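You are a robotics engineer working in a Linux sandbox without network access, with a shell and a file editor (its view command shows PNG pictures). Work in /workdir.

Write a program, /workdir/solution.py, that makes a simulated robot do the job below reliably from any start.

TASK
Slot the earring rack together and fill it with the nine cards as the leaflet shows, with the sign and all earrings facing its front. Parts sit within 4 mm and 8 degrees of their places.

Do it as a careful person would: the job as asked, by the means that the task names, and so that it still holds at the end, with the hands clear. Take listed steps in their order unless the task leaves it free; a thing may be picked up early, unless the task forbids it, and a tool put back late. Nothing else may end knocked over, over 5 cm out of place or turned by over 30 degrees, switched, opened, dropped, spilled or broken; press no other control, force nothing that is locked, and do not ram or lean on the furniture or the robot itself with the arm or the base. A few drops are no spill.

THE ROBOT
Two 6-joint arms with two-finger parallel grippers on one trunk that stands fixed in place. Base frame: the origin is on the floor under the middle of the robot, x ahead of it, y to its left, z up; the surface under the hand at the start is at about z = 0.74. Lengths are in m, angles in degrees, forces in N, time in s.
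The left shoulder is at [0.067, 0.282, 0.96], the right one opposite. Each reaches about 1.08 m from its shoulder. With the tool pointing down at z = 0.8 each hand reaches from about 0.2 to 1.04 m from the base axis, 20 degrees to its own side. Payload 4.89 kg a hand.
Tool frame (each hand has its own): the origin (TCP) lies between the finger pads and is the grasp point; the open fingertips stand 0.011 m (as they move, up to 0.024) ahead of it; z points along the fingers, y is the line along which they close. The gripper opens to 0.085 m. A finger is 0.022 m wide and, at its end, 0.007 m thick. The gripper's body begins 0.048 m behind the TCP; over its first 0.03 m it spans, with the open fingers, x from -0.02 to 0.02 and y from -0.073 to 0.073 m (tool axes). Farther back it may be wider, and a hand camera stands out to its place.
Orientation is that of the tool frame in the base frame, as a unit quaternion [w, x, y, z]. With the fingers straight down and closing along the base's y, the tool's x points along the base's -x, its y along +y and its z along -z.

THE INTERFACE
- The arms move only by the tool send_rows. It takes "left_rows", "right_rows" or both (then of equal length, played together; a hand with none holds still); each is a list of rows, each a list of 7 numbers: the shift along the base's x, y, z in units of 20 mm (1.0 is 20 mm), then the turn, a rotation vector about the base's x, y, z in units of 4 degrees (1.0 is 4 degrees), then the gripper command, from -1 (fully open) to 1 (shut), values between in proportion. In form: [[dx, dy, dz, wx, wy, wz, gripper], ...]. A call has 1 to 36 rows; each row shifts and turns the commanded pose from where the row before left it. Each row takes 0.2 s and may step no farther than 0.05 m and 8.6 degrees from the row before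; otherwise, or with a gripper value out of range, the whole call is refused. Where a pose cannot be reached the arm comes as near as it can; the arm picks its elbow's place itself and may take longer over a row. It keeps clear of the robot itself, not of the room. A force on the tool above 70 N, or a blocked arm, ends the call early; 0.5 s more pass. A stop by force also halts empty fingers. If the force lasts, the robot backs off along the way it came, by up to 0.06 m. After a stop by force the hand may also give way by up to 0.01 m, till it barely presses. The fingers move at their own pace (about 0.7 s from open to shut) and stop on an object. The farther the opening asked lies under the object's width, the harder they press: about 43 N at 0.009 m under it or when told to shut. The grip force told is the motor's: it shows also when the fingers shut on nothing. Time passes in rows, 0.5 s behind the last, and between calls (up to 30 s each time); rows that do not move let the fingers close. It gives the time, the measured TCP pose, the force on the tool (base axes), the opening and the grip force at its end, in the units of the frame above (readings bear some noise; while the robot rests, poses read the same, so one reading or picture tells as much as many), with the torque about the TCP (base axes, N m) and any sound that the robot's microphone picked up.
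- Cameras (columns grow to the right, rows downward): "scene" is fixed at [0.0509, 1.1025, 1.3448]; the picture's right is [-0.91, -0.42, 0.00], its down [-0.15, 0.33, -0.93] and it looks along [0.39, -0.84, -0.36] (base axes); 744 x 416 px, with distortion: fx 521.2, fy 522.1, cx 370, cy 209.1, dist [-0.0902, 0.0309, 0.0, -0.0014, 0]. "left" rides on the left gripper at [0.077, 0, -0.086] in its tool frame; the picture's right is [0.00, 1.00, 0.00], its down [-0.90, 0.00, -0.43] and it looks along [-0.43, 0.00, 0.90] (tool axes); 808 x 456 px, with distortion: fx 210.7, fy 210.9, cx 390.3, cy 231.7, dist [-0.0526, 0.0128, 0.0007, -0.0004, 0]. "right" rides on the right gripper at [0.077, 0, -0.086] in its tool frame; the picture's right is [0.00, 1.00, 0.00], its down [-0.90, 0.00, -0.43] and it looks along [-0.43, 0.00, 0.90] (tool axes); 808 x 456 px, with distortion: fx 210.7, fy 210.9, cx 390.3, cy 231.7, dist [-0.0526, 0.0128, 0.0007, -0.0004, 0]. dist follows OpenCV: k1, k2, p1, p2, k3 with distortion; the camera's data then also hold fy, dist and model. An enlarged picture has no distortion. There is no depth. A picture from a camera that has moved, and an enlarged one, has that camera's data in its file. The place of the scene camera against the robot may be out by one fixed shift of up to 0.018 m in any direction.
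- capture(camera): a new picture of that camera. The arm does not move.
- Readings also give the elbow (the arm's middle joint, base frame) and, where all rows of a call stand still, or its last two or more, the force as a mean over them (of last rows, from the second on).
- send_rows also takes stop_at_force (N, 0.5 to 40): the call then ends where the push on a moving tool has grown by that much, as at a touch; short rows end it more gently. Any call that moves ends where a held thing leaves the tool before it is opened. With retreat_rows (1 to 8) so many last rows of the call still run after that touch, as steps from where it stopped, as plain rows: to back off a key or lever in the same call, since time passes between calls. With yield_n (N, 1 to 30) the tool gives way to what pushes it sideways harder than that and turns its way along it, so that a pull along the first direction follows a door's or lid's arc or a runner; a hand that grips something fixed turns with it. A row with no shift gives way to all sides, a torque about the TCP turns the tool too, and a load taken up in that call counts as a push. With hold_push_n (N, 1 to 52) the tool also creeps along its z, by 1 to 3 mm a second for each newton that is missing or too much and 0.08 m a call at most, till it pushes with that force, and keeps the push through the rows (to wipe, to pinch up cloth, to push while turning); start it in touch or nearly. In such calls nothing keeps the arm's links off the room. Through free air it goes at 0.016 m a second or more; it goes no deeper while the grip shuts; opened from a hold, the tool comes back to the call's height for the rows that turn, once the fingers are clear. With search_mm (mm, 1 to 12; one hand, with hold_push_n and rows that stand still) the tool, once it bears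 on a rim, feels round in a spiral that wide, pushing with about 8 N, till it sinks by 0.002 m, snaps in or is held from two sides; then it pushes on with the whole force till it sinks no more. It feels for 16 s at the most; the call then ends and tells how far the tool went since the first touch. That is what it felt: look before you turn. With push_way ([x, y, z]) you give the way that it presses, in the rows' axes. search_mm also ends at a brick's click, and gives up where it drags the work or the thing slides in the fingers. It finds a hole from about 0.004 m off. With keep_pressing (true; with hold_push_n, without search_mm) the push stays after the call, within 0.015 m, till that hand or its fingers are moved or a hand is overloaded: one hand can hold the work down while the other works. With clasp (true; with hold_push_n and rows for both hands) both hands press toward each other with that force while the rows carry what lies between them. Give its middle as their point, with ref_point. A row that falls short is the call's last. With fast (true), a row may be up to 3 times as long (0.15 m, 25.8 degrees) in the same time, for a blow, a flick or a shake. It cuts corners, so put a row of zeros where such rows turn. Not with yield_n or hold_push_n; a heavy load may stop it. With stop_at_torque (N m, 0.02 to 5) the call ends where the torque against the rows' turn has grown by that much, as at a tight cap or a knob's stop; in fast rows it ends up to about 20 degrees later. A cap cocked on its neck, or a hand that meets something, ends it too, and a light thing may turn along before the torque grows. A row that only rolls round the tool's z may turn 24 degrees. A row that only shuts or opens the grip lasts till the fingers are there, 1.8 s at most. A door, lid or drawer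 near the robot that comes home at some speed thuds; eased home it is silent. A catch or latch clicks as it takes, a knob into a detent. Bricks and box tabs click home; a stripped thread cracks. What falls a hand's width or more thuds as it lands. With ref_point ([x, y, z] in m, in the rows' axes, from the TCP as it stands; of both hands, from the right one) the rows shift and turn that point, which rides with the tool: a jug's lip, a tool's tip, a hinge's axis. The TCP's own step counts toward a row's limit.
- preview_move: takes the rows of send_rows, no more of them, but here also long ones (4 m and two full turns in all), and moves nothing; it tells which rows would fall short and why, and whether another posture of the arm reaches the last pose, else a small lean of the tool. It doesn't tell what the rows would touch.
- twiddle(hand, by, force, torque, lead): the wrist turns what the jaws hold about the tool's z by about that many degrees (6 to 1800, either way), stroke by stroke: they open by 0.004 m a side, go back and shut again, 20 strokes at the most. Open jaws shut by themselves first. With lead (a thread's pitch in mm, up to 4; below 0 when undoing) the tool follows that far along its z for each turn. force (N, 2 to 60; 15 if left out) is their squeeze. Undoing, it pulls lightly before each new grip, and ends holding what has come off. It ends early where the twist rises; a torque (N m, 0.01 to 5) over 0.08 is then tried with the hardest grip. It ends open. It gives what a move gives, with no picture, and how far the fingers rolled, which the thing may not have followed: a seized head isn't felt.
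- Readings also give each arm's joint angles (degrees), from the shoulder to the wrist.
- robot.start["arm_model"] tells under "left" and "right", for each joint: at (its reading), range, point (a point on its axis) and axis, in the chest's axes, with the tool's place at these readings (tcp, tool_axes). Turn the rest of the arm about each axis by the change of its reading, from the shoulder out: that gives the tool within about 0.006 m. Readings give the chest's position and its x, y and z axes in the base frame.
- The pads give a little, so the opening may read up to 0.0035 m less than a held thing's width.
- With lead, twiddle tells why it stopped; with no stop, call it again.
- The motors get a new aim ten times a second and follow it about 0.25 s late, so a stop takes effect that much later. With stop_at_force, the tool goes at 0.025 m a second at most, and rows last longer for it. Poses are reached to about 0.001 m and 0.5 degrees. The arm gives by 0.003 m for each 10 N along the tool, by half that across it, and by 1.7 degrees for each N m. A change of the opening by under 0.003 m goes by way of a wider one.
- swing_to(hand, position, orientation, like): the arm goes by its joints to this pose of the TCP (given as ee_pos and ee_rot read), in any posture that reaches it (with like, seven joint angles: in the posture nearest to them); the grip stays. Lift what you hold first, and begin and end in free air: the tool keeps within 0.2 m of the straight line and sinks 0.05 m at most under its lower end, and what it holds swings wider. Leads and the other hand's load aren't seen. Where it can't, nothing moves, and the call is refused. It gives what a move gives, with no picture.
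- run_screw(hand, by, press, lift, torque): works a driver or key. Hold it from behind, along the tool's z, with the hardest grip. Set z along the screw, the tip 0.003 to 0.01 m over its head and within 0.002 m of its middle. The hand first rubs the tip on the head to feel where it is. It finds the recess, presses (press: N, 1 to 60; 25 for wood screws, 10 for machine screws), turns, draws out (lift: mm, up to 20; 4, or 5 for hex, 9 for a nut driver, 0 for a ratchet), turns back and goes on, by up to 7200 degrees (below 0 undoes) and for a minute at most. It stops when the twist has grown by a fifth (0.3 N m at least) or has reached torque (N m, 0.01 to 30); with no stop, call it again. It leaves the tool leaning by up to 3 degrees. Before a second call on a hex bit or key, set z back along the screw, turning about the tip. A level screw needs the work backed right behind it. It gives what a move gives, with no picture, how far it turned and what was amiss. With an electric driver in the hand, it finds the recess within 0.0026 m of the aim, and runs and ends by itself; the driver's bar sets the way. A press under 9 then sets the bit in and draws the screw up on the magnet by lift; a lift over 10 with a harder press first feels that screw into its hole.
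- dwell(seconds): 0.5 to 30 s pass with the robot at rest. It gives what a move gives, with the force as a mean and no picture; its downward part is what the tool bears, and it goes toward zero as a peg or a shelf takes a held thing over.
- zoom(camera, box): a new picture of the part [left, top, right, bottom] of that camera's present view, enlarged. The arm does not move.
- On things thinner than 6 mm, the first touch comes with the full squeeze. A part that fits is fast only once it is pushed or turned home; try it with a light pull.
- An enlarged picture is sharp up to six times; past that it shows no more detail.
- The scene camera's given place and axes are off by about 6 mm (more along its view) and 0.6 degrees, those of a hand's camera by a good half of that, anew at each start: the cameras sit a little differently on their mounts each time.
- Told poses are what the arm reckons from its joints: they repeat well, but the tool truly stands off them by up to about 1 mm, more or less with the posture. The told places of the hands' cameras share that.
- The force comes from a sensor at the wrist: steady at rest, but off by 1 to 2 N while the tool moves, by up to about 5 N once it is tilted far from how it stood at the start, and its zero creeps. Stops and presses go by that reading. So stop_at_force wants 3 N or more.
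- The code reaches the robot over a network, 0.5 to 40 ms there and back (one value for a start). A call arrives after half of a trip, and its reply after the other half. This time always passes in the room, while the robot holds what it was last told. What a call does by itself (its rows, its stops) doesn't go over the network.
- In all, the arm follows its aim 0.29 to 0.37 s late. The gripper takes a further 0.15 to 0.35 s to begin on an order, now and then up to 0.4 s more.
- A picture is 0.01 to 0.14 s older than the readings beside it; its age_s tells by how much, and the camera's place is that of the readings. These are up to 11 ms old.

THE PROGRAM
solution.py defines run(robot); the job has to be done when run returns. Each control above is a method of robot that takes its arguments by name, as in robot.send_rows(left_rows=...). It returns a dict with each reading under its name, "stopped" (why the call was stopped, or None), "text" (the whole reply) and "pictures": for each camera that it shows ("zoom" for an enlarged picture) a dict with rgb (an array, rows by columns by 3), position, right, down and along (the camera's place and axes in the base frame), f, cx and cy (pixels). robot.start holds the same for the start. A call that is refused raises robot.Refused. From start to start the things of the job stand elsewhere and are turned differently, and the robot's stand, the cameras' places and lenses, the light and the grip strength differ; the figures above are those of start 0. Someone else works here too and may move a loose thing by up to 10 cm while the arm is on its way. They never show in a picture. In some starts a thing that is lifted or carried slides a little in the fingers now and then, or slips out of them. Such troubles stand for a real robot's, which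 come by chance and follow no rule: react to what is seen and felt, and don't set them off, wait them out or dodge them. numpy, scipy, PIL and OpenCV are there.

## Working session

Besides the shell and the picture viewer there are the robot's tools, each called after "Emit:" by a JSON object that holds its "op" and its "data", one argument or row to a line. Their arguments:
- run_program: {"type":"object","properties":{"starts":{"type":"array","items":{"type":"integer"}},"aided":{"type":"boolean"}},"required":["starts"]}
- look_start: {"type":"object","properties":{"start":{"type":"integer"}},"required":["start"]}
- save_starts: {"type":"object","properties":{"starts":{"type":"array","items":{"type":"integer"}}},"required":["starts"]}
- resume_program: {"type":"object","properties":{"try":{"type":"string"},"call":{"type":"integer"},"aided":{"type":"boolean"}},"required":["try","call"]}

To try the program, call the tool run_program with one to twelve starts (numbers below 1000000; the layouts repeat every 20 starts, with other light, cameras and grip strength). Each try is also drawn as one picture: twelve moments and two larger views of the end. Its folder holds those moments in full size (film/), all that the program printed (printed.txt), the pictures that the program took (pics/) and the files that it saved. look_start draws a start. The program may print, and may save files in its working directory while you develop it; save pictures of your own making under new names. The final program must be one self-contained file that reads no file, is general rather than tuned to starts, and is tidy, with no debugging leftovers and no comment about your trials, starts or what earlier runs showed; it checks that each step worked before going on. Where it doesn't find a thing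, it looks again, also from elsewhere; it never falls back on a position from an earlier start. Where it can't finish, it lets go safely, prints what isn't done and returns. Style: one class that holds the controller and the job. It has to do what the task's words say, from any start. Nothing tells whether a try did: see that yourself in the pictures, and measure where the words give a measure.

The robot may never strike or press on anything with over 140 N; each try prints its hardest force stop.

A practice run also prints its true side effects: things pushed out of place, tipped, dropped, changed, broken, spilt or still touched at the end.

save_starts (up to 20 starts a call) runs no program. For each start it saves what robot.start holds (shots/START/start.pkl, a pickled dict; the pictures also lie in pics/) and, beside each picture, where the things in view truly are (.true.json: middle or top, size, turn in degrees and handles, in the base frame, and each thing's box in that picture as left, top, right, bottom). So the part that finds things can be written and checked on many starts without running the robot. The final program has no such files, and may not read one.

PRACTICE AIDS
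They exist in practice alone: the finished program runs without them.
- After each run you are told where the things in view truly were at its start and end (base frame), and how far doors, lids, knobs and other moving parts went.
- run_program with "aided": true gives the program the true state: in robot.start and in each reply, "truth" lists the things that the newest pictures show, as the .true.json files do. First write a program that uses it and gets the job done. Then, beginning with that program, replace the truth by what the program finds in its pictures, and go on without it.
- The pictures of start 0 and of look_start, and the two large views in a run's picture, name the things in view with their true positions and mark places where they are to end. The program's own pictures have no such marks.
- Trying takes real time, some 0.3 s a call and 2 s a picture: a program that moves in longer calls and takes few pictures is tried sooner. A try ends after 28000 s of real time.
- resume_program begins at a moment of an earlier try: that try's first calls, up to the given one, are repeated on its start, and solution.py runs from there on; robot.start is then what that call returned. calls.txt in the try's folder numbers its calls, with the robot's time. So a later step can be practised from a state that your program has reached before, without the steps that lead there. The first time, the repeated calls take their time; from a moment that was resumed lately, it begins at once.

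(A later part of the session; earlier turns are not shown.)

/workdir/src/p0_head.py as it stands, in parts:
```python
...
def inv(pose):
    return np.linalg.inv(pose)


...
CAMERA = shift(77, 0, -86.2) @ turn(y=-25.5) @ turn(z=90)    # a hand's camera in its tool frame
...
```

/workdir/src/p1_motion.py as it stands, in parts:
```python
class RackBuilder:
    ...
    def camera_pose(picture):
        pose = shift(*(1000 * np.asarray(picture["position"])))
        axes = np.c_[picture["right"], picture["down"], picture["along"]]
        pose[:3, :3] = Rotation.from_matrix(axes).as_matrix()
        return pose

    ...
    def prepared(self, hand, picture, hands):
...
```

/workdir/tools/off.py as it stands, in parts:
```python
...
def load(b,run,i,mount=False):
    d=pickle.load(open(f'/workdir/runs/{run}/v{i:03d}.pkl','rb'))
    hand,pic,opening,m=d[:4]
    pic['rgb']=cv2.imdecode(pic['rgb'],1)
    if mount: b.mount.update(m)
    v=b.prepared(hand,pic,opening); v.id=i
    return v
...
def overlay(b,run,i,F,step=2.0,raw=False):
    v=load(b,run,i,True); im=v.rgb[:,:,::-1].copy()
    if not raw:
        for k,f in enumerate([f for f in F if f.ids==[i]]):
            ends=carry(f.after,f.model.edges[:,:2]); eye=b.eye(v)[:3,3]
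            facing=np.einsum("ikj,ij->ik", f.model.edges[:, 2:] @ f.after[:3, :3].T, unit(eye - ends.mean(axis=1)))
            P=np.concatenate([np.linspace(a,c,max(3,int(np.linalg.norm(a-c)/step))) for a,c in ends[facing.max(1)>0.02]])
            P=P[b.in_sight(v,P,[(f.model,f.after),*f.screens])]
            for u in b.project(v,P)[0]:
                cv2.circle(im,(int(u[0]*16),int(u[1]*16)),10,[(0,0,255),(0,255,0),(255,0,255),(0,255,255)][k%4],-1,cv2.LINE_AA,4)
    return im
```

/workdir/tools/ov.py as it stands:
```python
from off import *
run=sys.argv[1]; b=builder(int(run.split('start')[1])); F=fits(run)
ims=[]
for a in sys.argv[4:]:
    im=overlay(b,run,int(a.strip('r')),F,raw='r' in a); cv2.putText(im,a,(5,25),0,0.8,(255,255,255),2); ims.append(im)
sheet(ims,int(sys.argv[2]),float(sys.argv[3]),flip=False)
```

Emit:
{"op": "run_program", "data": {
  "starts": [1,2,3,4,5,7],
  "aided": true
}}

```text
start 1: the program ran to its end; ended at 619 s after 297 calls; force stops 0; side effects: none; picture: runs/008_start1/film.png
truly, at the start (base frame, m): rack base middle [0.606, -0.118, 0.749], turned 179.0 degrees; stepped side panel middle [0.951, 0.159, 0.846], turned -125.0 degrees; stepped side panel middle [0.919, 0.115, 0.846], turned -125.0 degrees; slotted rail middle [0.55, -0.426, 0.751], turned -77.0 degrees; black earring card middle [0.644, 0.143, 0.779], turned -108.0 degrees; black earring card middle [0.659, 0.062, 0.779], turned -108.0 degrees; black earring card middle [0.742, 0.186, 0.779], turned -108.0 degrees; slotted rail middle [0.649, -0.39, 0.751], turned -90.0 degrees; white earring card middle [0.667, 0.211, 0.779], turned -108.0 degrees; white earring card middle [0.682, 0.131, 0.779], turned -108.0 degrees; white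 earring card middle [0.697, 0.05, 0.779], turned -108.0 degrees; slotted rail middle [0.727, -0.44, 0.751], turned -90.0 degrees; brown earring card middle [0.621, 0.075, 0.779], turned -108.0 degrees; brown earring card middle [0.705, 0.199, 0.779], turned -108.0 degrees; brown earring card middle [0.72, 0.118, 0.779], turned -108.0 degrees; green sign middle [0.803, -0.347, 0.769], turned -90.0 degrees
truly, at the end (base frame, m): rack base middle [0.606, -0.119, 0.749], turned 180.0 degrees; stepped side panel middle [0.691, -0.12, 0.846], turned 180.0 degrees; stepped side panel middle [0.521, -0.118, 0.846], turned 180.0 degrees; slotted rail middle [0.606, -0.151, 0.842], turned 179.0 degrees; black earring card middle [0.607, -0.067, 0.815], turned 179.0 degrees; black earring card middle [0.671, -0.068, 0.815], turned 179.0 degrees; black earring card middle [0.544, -0.067, 0.815], turned 179.0 degrees; slotted rail middle [0.606, -0.111, 0.812], turned 180.0 degrees; white earring card middle [0.543, -0.107, 0.845], turned 180.0 degrees; white earring card middle [0.67, -0.109, 0.845], turned 179.0 degrees; white earring card middle [0.606, -0.107, 0.845], turned 180.0 degrees; slotted rail middle [0.607, -0.071, 0.782], turned 179.0 degrees; brown earring card middle [0.606, -0.147, 0.875], turned 179.0 degrees; brown earring card middle [0.542, -0.147, 0.875], turned 179.0 degrees; brown earring card middle [0.67, -0.148, 0.875], turned 179.0 degrees; green sign middle [0.606, -0.179, 0.941], turned 180.0 degrees
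t 619.0 pics 99 real 764

start 2: the program ran to its end; ended at 116 s after 47 calls; force stops 0; side effects: none; picture: runs/008_start2/film.png
truly, at the start (base frame, m): rack base middle [0.607, -0.076, 0.749], turned 93.0 degrees; stepped side panel middle [0.847, 0.22, 0.846], turned -109.0 degrees; stepped side panel middle [0.829, 0.169, 0.846], turned -109.0 degrees; slotted rail middle [0.475, -0.304, 0.751], turned -13.0 degrees; black earring card middle [0.511, 0.189, 0.779], turned -91.0 degrees; black earring card middle [0.55, 0.117, 0.779], turned -91.0 degrees; black earring card middle [0.592, 0.26, 0.779], turned -91.0 degrees; slotted rail middle [0.63, -0.399, 0.751], turned -85.0 degrees; white earring card middle [0.512, 0.261, 0.779], turned -91.0 degrees; white earring card middle [0.551, 0.189, 0.779], turned -91.0 degrees; white earring card middle [0.59, 0.116, 0.779], turned -91.0 degrees; slotted rail middle [0.689, -0.48, 0.751], turned -91.0 degrees; brown earring card middle [0.51, 0.117, 0.779], turned -91.0 degrees; brown earring card middle [0.552, 0.261, 0.779], turned -91.0 degrees; brown earring card middle [0.591, 0.188, 0.779], turned -91.0 degrees; green sign middle [0.814, -0.414, 0.769], turned -89.0 degrees
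truly, at the end (base frame, m): rack base middle [0.607, -0.076, 0.749], turned 93.0 degrees; stepped side panel middle [0.847, 0.22, 0.846], turned -109.0 degrees; stepped side panel middle [0.829, 0.169, 0.846], turned -109.0 degrees; slotted rail middle [0.475, -0.304, 0.751], turned -13.0 degrees; black earring card middle [0.511, 0.189, 0.779], turned -91.0 degrees; black earring card middle [0.55, 0.117, 0.779], turned -91.0 degrees; black earring card middle [0.592, 0.26, 0.779], turned -91.0 degrees; slotted rail middle [0.63, -0.399, 0.751], turned -85.0 degrees; white earring card middle [0.512, 0.261, 0.779], turned -91.0 degrees; white earring card middle [0.551, 0.189, 0.779], turned -91.0 degrees; white earring card middle [0.59, 0.116, 0.779], turned -91.0 degrees; slotted rail middle [0.689, -0.48, 0.751], turned -91.0 degrees; brown earring card middle [0.51, 0.117, 0.779], turned -91.0 degrees; brown earring card middle [0.552, 0.261, 0.779], turned -91.0 degrees; brown earring card middle [0.591, 0.188, 0.779], turned -91.0 degrees; green sign middle [0.814, -0.414, 0.769], turned -89.0 degrees
^^^
  File "solution.py", line 804, in calibrate
    raise Setback("the camera of the %s hand could not be calibrated" % hand)
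<run_path>.Setback: the camera of the right hand could not be calibrated

t 116.1 pics 20 real 123

start 3: the program ran to its end; ended at 744 s after 321 calls; force stops 0; side effects: none; picture: runs/008_start3/film.png
truly, at the start (base frame, m): rack base middle [0.649, -0.04, 0.749], turned 102.0 degrees; stepped side panel middle [0.745, 0.233, 0.846], turned -87.0 degrees; stepped side panel middle [0.748, 0.179, 0.846], turned -87.0 degrees; slotted rail middle [0.345, -0.136, 0.751], turned -64.0 degrees; black earring card middle [0.397, 0.128, 0.779], turned -72.0 degrees; black earring card middle [0.457, 0.072, 0.779], turned -72.0 degrees; black earring card middle [0.45, 0.221, 0.779], turned -72.0 degrees; slotted rail middle [0.516, -0.36, 0.751], turned -95.0 degrees; white earring card middle [0.374, 0.196, 0.779], turned -72.0 degrees; white earring card middle [0.435, 0.14, 0.779], turned -72.0 degrees; white earring card middle [0.495, 0.085, 0.779], turned -72.0 degrees; slotted rail middle [0.605, -0.3, 0.751], turned -101.0 degrees; brown earring card middle [0.419, 0.059, 0.779], turned -72.0 degrees; brown earring card middle [0.412, 0.209, 0.779], turned -72.0 degrees; brown earring card middle [0.473, 0.153, 0.779], turned -72.0 degrees; green sign middle [0.699, -0.375, 0.769], turned -79.0 degrees
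truly, at the end (base frame, m): rack base middle [0.649, -0.04, 0.749], turned 102.0 degrees; stepped side panel middle [0.632, 0.043, 0.846], turned 102.0 degrees; stepped side panel middle [0.667, -0.123, 0.846], turned 102.0 degrees; slotted rail middle [0.657, -0.039, 0.812], turned -78.0 degrees; black earring card middle [0.7, -0.03, 0.815], turned 102.0 degrees; black earring card middle [0.713, -0.093, 0.815], turned 102.0 degrees; black earring card middle [0.686, 0.033, 0.815], turned 102.0 degrees; slotted rail middle [0.696, -0.03, 0.782], turned -78.0 degrees; white earring card middle [0.647, 0.025, 0.845], turned 102.0 degrees; white earring card middle [0.674, -0.101, 0.845], turned 102.0 degrees; white earring card middle [0.66, -0.038, 0.845], turned 102.0 degrees; slotted rail middle [0.618, -0.047, 0.842], turned -78.0 degrees; brown earring card middle [0.622, -0.046, 0.875], turned 102.0 degrees; brown earring card middle [0.608, 0.016, 0.875], turned 102.0 degrees; brown earring card middle [0.635, -0.109, 0.875], turned 102.0 degrees; green sign middle [0.59, -0.053, 0.941], turned 102.0 degrees
t 743.6 pics 99 real 936

start 4: the program ran to its end; ended at 220 s after 98 calls; force stops 0; side effects: rack rail0 is still touched; picture: runs/008_start4/film.png
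truly, at the start (base frame, m): rack base middle [0.618, -0.118, 0.749], turned 12.0 degrees; stepped side panel middle [0.831, 0.117, 0.846], turned -97.0 degrees; stepped side panel middle [0.824, 0.063, 0.846], turned -97.0 degrees; slotted rail middle [0.47, -0.489, 0.751], turned -51.0 degrees; black earring card middle [0.463, 0.164, 0.779], turned -119.0 degrees; black earring card middle [0.463, 0.081, 0.779], turned -119.0 degrees; black earring card middle [0.568, 0.188, 0.779], turned -119.0 degrees; slotted rail middle [0.398, -0.229, 0.751], turned -120.0 degrees; white earring card middle [0.498, 0.227, 0.779], turned -119.0 degrees; white earring card middle [0.498, 0.144, 0.779], turned -119.0 degrees; white earring card middle [0.498, 0.062, 0.779], turned -119.0 degrees; slotted rail middle [0.585, -0.386, 0.751], turned -90.0 degrees; brown earring card middle [0.428, 0.101, 0.779], turned -119.0 degrees; brown earring card middle [0.533, 0.207, 0.779], turned -119.0 degrees; brown earring card middle [0.533, 0.125, 0.779], turned -119.0 degrees; green sign middle [0.7, -0.387, 0.769], turned -80.0 degrees
truly, at the end (base frame, m): rack base middle [0.618, -0.119, 0.749], turned 12.0 degrees; stepped side panel middle [0.535, -0.137, 0.846], turned 12.0 degrees; stepped side panel middle [0.702, -0.102, 0.846], turned 12.0 degrees; slotted rail middle [0.469, -0.489, 0.796], turned -51.0 degrees; black earring card middle [0.463, 0.164, 0.779], turned -119.0 degrees; black earring card middle [0.463, 0.081, 0.779], turned -119.0 degrees; black earring card middle [0.568, 0.188, 0.779], turned -119.0 degrees; slotted rail middle [0.398, -0.229, 0.751], turned -120.0 degrees; white earring card middle [0.498, 0.227, 0.779], turned -119.0 degrees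; white earring card middle [0.498, 0.144, 0.779], turned -119.0 degrees; white earring card middle [0.498, 0.062, 0.779], turned -119.0 degrees; slotted rail middle [0.585, -0.386, 0.751], turned -90.0 degrees; brown earring card middle [0.428, 0.101, 0.779], turned -119.0 degrees; brown earring card middle [0.533, 0.207, 0.779], turned -119.0 degrees; brown earring card middle [0.533, 0.125, 0.779], turned -119.0 degrees; green sign middle [0.7, -0.387, 0.769], turned -80.0 degrees
ng(hand))
    ~~~~~~~~~~~^^^^^^^^^^^^^^^^^^^^^^^^^^
  File "solution.py", line 426, in travel
    raise Setback("the %s hand has no free way" % hand)
<run_path>.Setback: the left hand has no free way

t 219.7 pics 37 real 267

start 5: the program ran to its end; ended at 615 s after 289 calls; force stops 0; side effects: none; picture: runs/008_start5/film.png
truly, at the start (base frame, m): rack base middle [0.483, 0.022, 0.749], turned -39.0 degrees; stepped side panel middle [0.847, 0.195, 0.846], turned -113.0 degrees; stepped side panel middle [0.826, 0.145, 0.846], turned -113.0 degrees; slotted rail middle [0.435, -0.278, 0.751], turned -73.0 degrees; black earring card middle [0.491, 0.287, 0.779], turned -71.0 degrees; black earring card middle [0.552, 0.232, 0.779], turned -71.0 degrees; black earring card middle [0.543, 0.382, 0.779], turned -71.0 degrees; slotted rail middle [0.551, -0.277, 0.751], turned -106.0 degrees; white earring card middle [0.468, 0.355, 0.779], turned -71.0 degrees; white earring card middle [0.529, 0.3, 0.779], turned -71.0 degrees; white earring card middle [0.59, 0.245, 0.779], turned -71.0 degrees; slotted rail middle [0.622, -0.272, 0.751], turned -90.0 degrees; brown earring card middle [0.515, 0.219, 0.779], turned -71.0 degrees; brown earring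 card middle [0.506, 0.369, 0.779], turned -71.0 degrees; brown earring card middle [0.567, 0.314, 0.779], turned -71.0 degrees; green sign middle [0.698, -0.214, 0.769], turned -81.0 degrees
truly, at the end (base frame, m): rack base middle [0.483, 0.022, 0.749], turned -39.0 degrees; stepped side panel middle [0.417, 0.076, 0.846], turned -39.0 degrees; stepped side panel middle [0.55, -0.031, 0.846], turned -39.0 degrees; slotted rail middle [0.453, -0.015, 0.782], turned 141.0 degrees; black earring card middle [0.451, -0.018, 0.815], turned -39.0 degrees; black earring card middle [0.401, 0.023, 0.815], turned -39.0 degrees; black earring card middle [0.501, -0.057, 0.815], turned -39.0 degrees; slotted rail middle [0.503, 0.048, 0.842], turned 141.0 degrees; white earring card middle [0.526, -0.027, 0.845], turned -39.0 degrees; white earring card middle [0.427, 0.053, 0.845], turned -39.0 degrees; white earring card middle [0.477, 0.014, 0.845], turned -39.0 degrees; slotted rail middle [0.479, 0.016, 0.812], turned 141.0 degrees; brown earring card middle [0.502, 0.045, 0.875], turned -39.0 degrees; brown earring card middle [0.552, 0.005, 0.875], turned -39.0 degrees; brown earring card middle [0.451, 0.084, 0.875], turned -39.0 degrees; green sign middle [0.521, 0.069, 0.941], turned -39.0 degrees
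t 615.2 pics 95 real 766

start 7: the program ran to its end; ended at 171 s after 69 calls; force stops 0; side effects: none; picture: runs/008_start7/film.png
truly, at the start (base frame, m): rack base middle [0.731, -0.059, 0.749], turned 10.0 degrees; stepped side panel middle [0.969, 0.136, 0.846], turned -53.0 degrees; stepped side panel middle [1.002, 0.093, 0.846], turned -53.0 degrees; slotted rail middle [0.649, -0.461, 0.751], turned 84.0 degrees; black earring card middle [0.596, 0.227, 0.779], turned -117.0 degrees; black earring card middle [0.599, 0.144, 0.779], turned -117.0 degrees; black earring card middle [0.7, 0.254, 0.779], turned -117.0 degrees; slotted rail middle [0.787, -0.314, 0.751], turned -86.0 degrees; white earring card middle [0.629, 0.291, 0.779], turned -117.0 degrees; white earring card middle [0.632, 0.209, 0.779], turned -117.0 degrees; white earring card middle [0.634, 0.126, 0.779], turned -117.0 degrees; slotted rail middle [0.509, -0.265, 0.751], turned 83.0 degrees; brown earring card middle [0.563, 0.163, 0.779], turned -117.0 degrees; brown earring card middle [0.664, 0.273, 0.779], turned -117.0 degrees; brown earring card middle [0.667, 0.19, 0.779], turned -117.0 degrees; green sign middle [0.86, -0.409, 0.769], turned -88.0 degrees
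truly, at the end (base frame, m): rack base middle [0.731, -0.059, 0.749], turned 10.0 degrees; stepped side panel middle [0.648, -0.074, 0.846], turned 10.0 degrees; stepped side panel middle [1.002, 0.093, 0.846], turned -53.0 degrees; slotted rail middle [0.649, -0.461, 0.751], turned 84.0 degrees; black earring card middle [0.596, 0.227, 0.779], turned -117.0 degrees; black earring card middle [0.599, 0.144, 0.779], turned -117.0 degrees; black earring card middle [0.7, 0.254, 0.779], turned -117.0 degrees; slotted rail middle [0.787, -0.314, 0.751], turned -86.0 degrees; white earring card middle [0.629, 0.291, 0.779], turned -117.0 degrees; white earring card middle [0.632, 0.209, 0.779], turned -117.0 degrees; white earring card middle [0.634, 0.126, 0.779], turned -117.0 degrees; slotted rail middle [0.509, -0.265, 0.751], turned 83.0 degrees; brown earring card middle [0.563, 0.163, 0.779], turned -117.0 degrees; brown earring card middle [0.664, 0.273, 0.779], turned -117.0 degrees; brown earring card middle [0.667, 0.19, 0.779], turned -117.0 degrees; green sign middle [0.86, -0.409, 0.769], turned -88.0 degrees
ng(hand))
    ~~~~~~~~~~~^^^^^^^^^^^^^^^^^^^^^^^^^^
  File "solution.py", line 426, in travel
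    raise Setback("the %s hand has no free way" % hand)
<run_path>.Setback: the left hand has no free way

t 171.3 pics 27 real 194
```

```bash
cd /workdir; cat > tools/lg.sh <<'E'
# compact log filter: lg.sh run
sed -e 's/doubt.*//' -e 's/ T \[[^]]*\]//' -e "s/{'stop_at_force': /SF/" -e 's/stopped in row/STOP/' -e 's/(left hand): the force on the tool changed.*//' -e 's/(right hand): the force on the tool changed.*//' -e 's/  */ /g' -e 's/ r[0-9]*\]/]/' -e 's/\[ /[/g' /workdir/runs/$1/log.txt
E
for s in 1 3 5; do echo == $s; sh tools/lg.sh 008_start$s | grep -E "SETBACK|TEXT|look_at_load|pressed" | awk '/look_at_load/{ if (match($0,/moved \[[^]]*\]/)) {split(substr($0,RSTART+7,RLENGTH-8),a," "); m=substr($0,index($0," m0")+2,4); if (a[1]^2+a[3]^2+a[5]^2>3 || (m+0<0.7 && index($0," m1")==0)) print}; next} /pressed/{split(substr($0,index($0,"pressed [")+9),a," "); if (a[3]>1.5||a[3]<-1.5) print; next} {print}' | cut -c1-170; done; echo == 2; sh tools/lg.sh 008_start2 | grep -E "calibrate|CAL" | awk 'NR%2==0 || /CAL/ || 1' | tail -16 | cut -c1-120; echo == 4; sh tools/lg.sh 008_start4 | grep -v held | grep -B12 -m1 SETBACK | cut -c1-170;  echo == 7; sh tools/lg.sh 008_start7 | grep -v held | grep -B8 -m1 SETBACK | cut -c1-170
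```

```text
== 1
[75 t181] pressed [-0.77 -0.05 10.71 0.06 0.13 -0.13]
[76 t183] pressed [-0.66 -0.17 10.32 0.14 0.21 -0.12]
[83 t188] pressed [-0.03 0.08 10.53 0.2 -0.49 0.16]
[178 t385] pressed [-0.54 0.12 8.42 -0.59 0.03 -0.19]
[226 t470] fit look_at_load v [77, 78] m0.78 moved [0.83 -0.45 1.54 -0.06 -0.89 -0.1 ] 
[242 t500] fit look_at_load v [82, 83] m0.66 moved [0.67 -0.1 6.87 0.03 -0.1 0.14] 
[244 t504] pressed [-0.04 0.45 -3.92 0.15 -0.08 -0.19]
[257 t527] fit look_at_load v [87, 88] m0.89 moved [-0.49 0.59 6.32 0.02 0.03 -0.09] 
[259 t533] pressed [0.12 -0.5 -4.01 -0.22 0.28 -0.04]
[292 t608] pressed [0.37 0.04 -2.89 0.33 0.05 -0.03]
== 3
[76 t190] fit look_at_load v [28, 29] m0.93 moved [-0.98 0.24 1.53 0.2 0.05 -0.03] 
[78 t194] pressed [0.04 -0.24 10.34 0.2 -0.13 -0.05]
[196 t462] pressed [0.31 -0.85 9.29 0.16 -0.56 0.22]
[246 t578] fit look_at_load v [78, 79] m0.84 moved [-0.02 0.05 6.08 0.03 -0.14 0.02] 
[250 t586] pressed [0.11 0.46 -4.09 -0.14 0.07 -0.14]
[308 t717] pressed [-0.12 -0.45 14.9 -0.21 -0.14 -0.48]
[309 t720] pressed [-1. -0.77 3.03 -0.23 -0.3 -0.48]
[311 t720] fit look_at_load v [95, 96] m0.68 moved [-0.76 -0.5 -1.91 -0.37 -6.56 0.51] 
[316 t730] pressed [-0.44 -0.03 -3.59 0.21 -0.1 0.26]
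== 5
[58 t146] fit look_at_load v [23, 24] m0.97 moved [0.43 0.24 0.09 0.12 3.09 -0.29] 
[60 t149] pressed [-0. -0.41 10.28 -0.01 -0.13 0.13]
[204 t444] pressed [0.58 0.52 9.87 -0.17 0.08 0.09]
[284 t601] pressed [-0.22 0.06 -3.32 -0.08 0.28 -0.04]
== 2
[34 t92] fit calibrate v [14] m0.57 moved [-3.06 -3.2 5.71 0.29 1.3 0.16] 
[34 t92] fit calibrate v [14] m0.58 moved [0.02 -0.01 -0.04 0.01 0.11 -0.01] 
[36 t98] fit calibrate v [15] m0.77 moved [-3.05 1.5 9.06 0.73 -0.96 0.51] 
[36 t98] fit calibrate v [15] m0.83 moved [0.01 0.43 1.2 -0.52 0.85 -0.26] 
[38 t100] fit calibrate v [16] m0.57 moved [1.33 -1.63 -0.92 -0.26 -0.5 0.21] 
[38 t100] fit calibrate v [16] m0.57 moved [0.01 0.01 0.03 -0.04 -0.02 0. ] 
[41 t110] fit calibrate v [17] m0.74 moved [-2.25 -1.19 8.88 -0.13 -0.42 0.27] 
[41 t110] fit calibrate v [17] m0.81 moved [-0.62 0.63 1.84 -0.27 0.68 -0.14] 
[43 t113] fit calibrate v [18] m0.85 moved [2.38 -1.32 10.56 -0.24 0.18 0.26] 
[43 t113] fit calibrate v [18] m0.85 moved [0. 0. 0.01 -0.02 0. 0. ] 
 self.calibrate(hand)
 File "solution.py", line 1056, in calibrate
 super().calibrate(hand); self.note('CAL', hand, to_six(self.mount[hand]), to_six(self.base.pose))
 File "solution.py", line 804, in calibrate
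 raise Setback("the camera of the %s hand could not be calibrated" % hand)
<run_path>.Setback: the camera of the right hand could not be calibrated
== 4
[85 t196] play l 4 err [-0.31 0.39 -1.03 0.33 -0.52 -0.45] F [-0.1 -1. -0.2] w8.7 
[85 t196] error [0.26 0.3 16.41 0.25 -0.17 0.22]
[86 t200] play l 14 SF6} err [-1.24 0.08 -3.24 0.14 -0.47 -0.08] F [-0.9 0.3 1.3] w8.7 STOP 14 
[86 t200] pressed [0.3 0.25 -0.8 0.2 0.13 -0.05]
[87 t201] play l 1 err [0.27 0.45 0.1 0. -0. -0. ] F [-0.5 -1. 0.4] w20.1 
[88 t204] TRUTH stepped side panel [702. -102. 846.] 12.0 0
[89 t204] fit second_view v [34] m0.89 moved [-2.29 0.67 -0.68 -0.02 0.11 -0.08] 
[89 t204] fit place v [34] m0.93 moved [-0.13 -0.28 -0.04 -0.1 -0.03 -0.18] 
[89 t204] PLAN rail [468.25 -490.9 740.12] right tip [0. 0. 7.] z [0. 0. -1.] x [-1. 0. -0.] seat [0. -48. 25.]
[91 t209] fit refit v [35] m0.82 moved [0.83 -1.05 1.05 -0. -0. -0.14] 
[92 t212] play r 12 SF7} err [1.73 0.2 0.09 0.1 -0.05 0.06] F [0.1 0.2 0.3] w41.8 
[94 t216] play r 6 err [1.7 -0.08 0.19 0.1 -0.05 0.06] F [-0.5 -0.1 -0.5] w22.0 
[94 t216] SETBACK the left hand has no free way
== 7
[61 t158] pressed [0.09 -0.35 10.56 0.23 0.16 -0.03]
[62 t161] play l 10 SF11} err [-1.44 -0.1 -2.86 0.16 0.01 -0.04] F [-1.9 1.5 5.2] w8.7 
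[62 t161] pressed [0.36 -0.28 -0.26 0.21 0.01 -0.06]
[63 t163] play l 1 err [-1.48 -0.1 -2.95 -0. 0. -0. ] F [-0.6 -0.1 -0.9] w19.9 
[64 t165] TRUTH stepped side panel [648. -74. 846.] 10.0 0
[65 t165] fit second_view v [25] m0.69 moved [-0.07 0.47 0.75 -0. -0.01 0.02] 
[65 t165] fit place v [25] m0.57 moved [0.33 -0.03 -0.5 -0.12 -0.15 0.02] 
[65 t165] PLAN panel [1001.66 92.08 745.83] right tip [0. -6. 33.] z [0. 0.82 -0.57] x [-0. -0.57 -0.82] seat [85. 0. 0.]
[65 t165] SETBACK the left hand has no free way
```

```bash
cd /workdir/tools; python - <<'E'
s=open('off.py').read()
s=s.replace("[f for f in F if f.ids==[i]]","[f for f in F if i in f.ids and len(f.ids)<3]")
s=s.replace("    v=b.prepared(hand,pic,opening); v.id=i","    if not isinstance(opening,dict): opening={hand:(b.camera_pose(pic)@inv(CAMERA),opening)}\n    v=b.prepared(hand,pic,opening); v.id=i; v.state=d[4] if len(d)>4 else None")
s=s.replace("""        for k,f in enumerate([f for f in F if i in f.ids and len(f.ids)<3]):
""","""        for k,f in enumerate([f for f in F if i in f.ids and len(f.ids)<3]):
            if f.who=='second_view':
                if f.after is not None: v.told=f.before@inv(f.after)@v.told
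                continue
""")
open('off.py','w').write(s)
E
python ov.py 008_start1 2 1 83r 83 88r 88; cp ../view/a.jpg ../view/b.jpg;  python ov.py 008_start3 2 1 79 94 96r 96; python - <<'E'
import cv2,numpy as np
cv2.imwrite('/workdir/view/a.jpg',np.vstack([cv2.imread('/workdir/view/b.jpg'),cv2.imread('/workdir/view/a.jpg')]))
E
sh lg.sh 008_start3 | tail -42 | cut -c1-140 | grep -v "play. . . . err"
```

```text
[302 t707] fit second_view v [94] m0.81 moved [0.15 1.23 -1.73 -0.01 0.05 0.04] 
[302 t707] fit look_at_load v [93, 94] m0.97 moved [-0.28 0.14 0.6 0.05 0.34 -0.06] 
[303 t709] play r 4 err [0.08 0.71 -0.54 -0.25 0.15 -0.11] F [-0.2 -0.6 0.3] w4.0 
[303 t709] held [0.54 1.1 -0.59] 0
[303 t709] error [0.34 1.05 25.91 0.43 -0.21 0.17]
[304 t710] play r 3 err [0.36 0.23 -1.12 0.09 0.35 0.2 ] F [0.1 -0.5 0.1] w4.0 
[304 t710] held [0.94 1.69 -0.19] 0
[304 t710] error [-0.44 -0.82 25.54 -0.34 0.2 -0.32]
[305 t712] play r 3 err [-0.23 -0.02 -0.78 0.14 0.19 0.03] F [-0.2 -0.1 0.1] w4.0 
[305 t712] held [-0.07 1.24 -0.36] 1
[305 t712] error [0.72 -0.26 24.7 -0.05 -0.16 0.17]
[306 t713] play r 3 err [-0.5 0.72 -0.75 -0.31 0.14 -0.13] F [0.3 -0.2 -0.2] w4.0 
[306 t713] held [0.49 1.02 -0.16] 0
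[306 t713] error [0.32 1.14 24.49 0.45 -0.05 0.17]
[307 t714] play r 3 err [-0.22 0.23 -0.73 -0.13 0.32 0.18] F [-0.1 -0.3 -0.1] w4.0 
[307 t714] held [0.93 1.62 -0.1 ] 0
[307 t714] error [-0.43 -0.68 24.44 -0.18 0.18 -0.32]
[308 t717] play r 20 SF6} err [-0.51 0.44 -19.13 -0.09 -0.01 0.34] F [-0.5 -0.4 0.3] w4.0 STOP 10 
[308 t717] held [0.73 1.37 -0.56] 1
[308 t717] pressed [-0.12 -0.45 14.9 -0.21 -0.14 -0.48]
[309 t720] play r 13 SF11} err [0.9 -0.33 -6.31 0.02 -0.16 0. ] F [-0.6 -0.7 1.5] w4.0 STOP 13 
[309 t720] held [0.68 1.88 2.31] 7
[309 t720] pressed [-1. -0.77 3.03 -0.23 -0.3 -0.48]
[310 t720] fit refit v [95] m0.86 moved [0.17 -0.3 0.08 0.05 0.02 -0.03] 
[311 t720] fit second_view v [96] m0.70 moved [0.6 0.87 -2.43 -0.03 0.07 0. ] 
[311 t720] fit look_at_load v [95, 96] m0.68 moved [-0.76 -0.5 -1.91 -0.37 -6.56 0.51] 
[312 t723] play r 7 SF5} err [-1.2 -0.48 -0.34 -0.02 0.45 -0.28] F [0. 0. 0.2] w4.0 
[312 t723] held [-1.37 1.79 -1.71] 0
[313 t723] fit refit v [97] m0.87 moved [-0.21 0.3 -0.14 0.01 0.04 -0.05] 
[314 t723] fit second_view v [98] m0.80 moved [-0.59 0.57 -2.43 -0.03 0.01 0.06] 
[314 t723] fit look_at_load v [97, 98] m0.92 moved [1.3 0.12 0.99 0.05 -0.09 -0.43] 
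[315 t725] play r 3 err [-0.89 -0.51 -0.04 -0.19 0.35 -0.63] F [0.4 0.1 0.4] w4.0 
[315 t725] held [0.51 2.16 -0.59] 0
[315 t725] error [0.03 0.13 25.91 0.21 -0.1 0.33]
[316 t730] play r 21 SF6} err [-0.47 -0.62 0.1 -0.2 0.35 -0.55] F [0.5 -0.1 0.8] w4.0 
[316 t730] held [-0.03 2.5 -0.09] 0
[316 t730] pressed [-0.44 -0.03 -3.59 0.21 -0.1 0.26]
[317 t731] play r 1 err [-0.47 -0.62 0.1 -0.2 0.35 -0.55] F [0.4 0.1 0.8] w13.9 
[317 t731] held [-0.04 2.49 -3.09] 0
[318 t733] TRUTH green sign [590. -53. 941.] 102.0 0
[319 t733] fit second_view v [99] m0.69 moved [-0.2 0.72 -2.12 -0.04 0.05 0.08] 
[319 t733] fit place v [99] m0.89 moved [-0.03 0.23 -5.83 0.07 0.1 0.15] 
```

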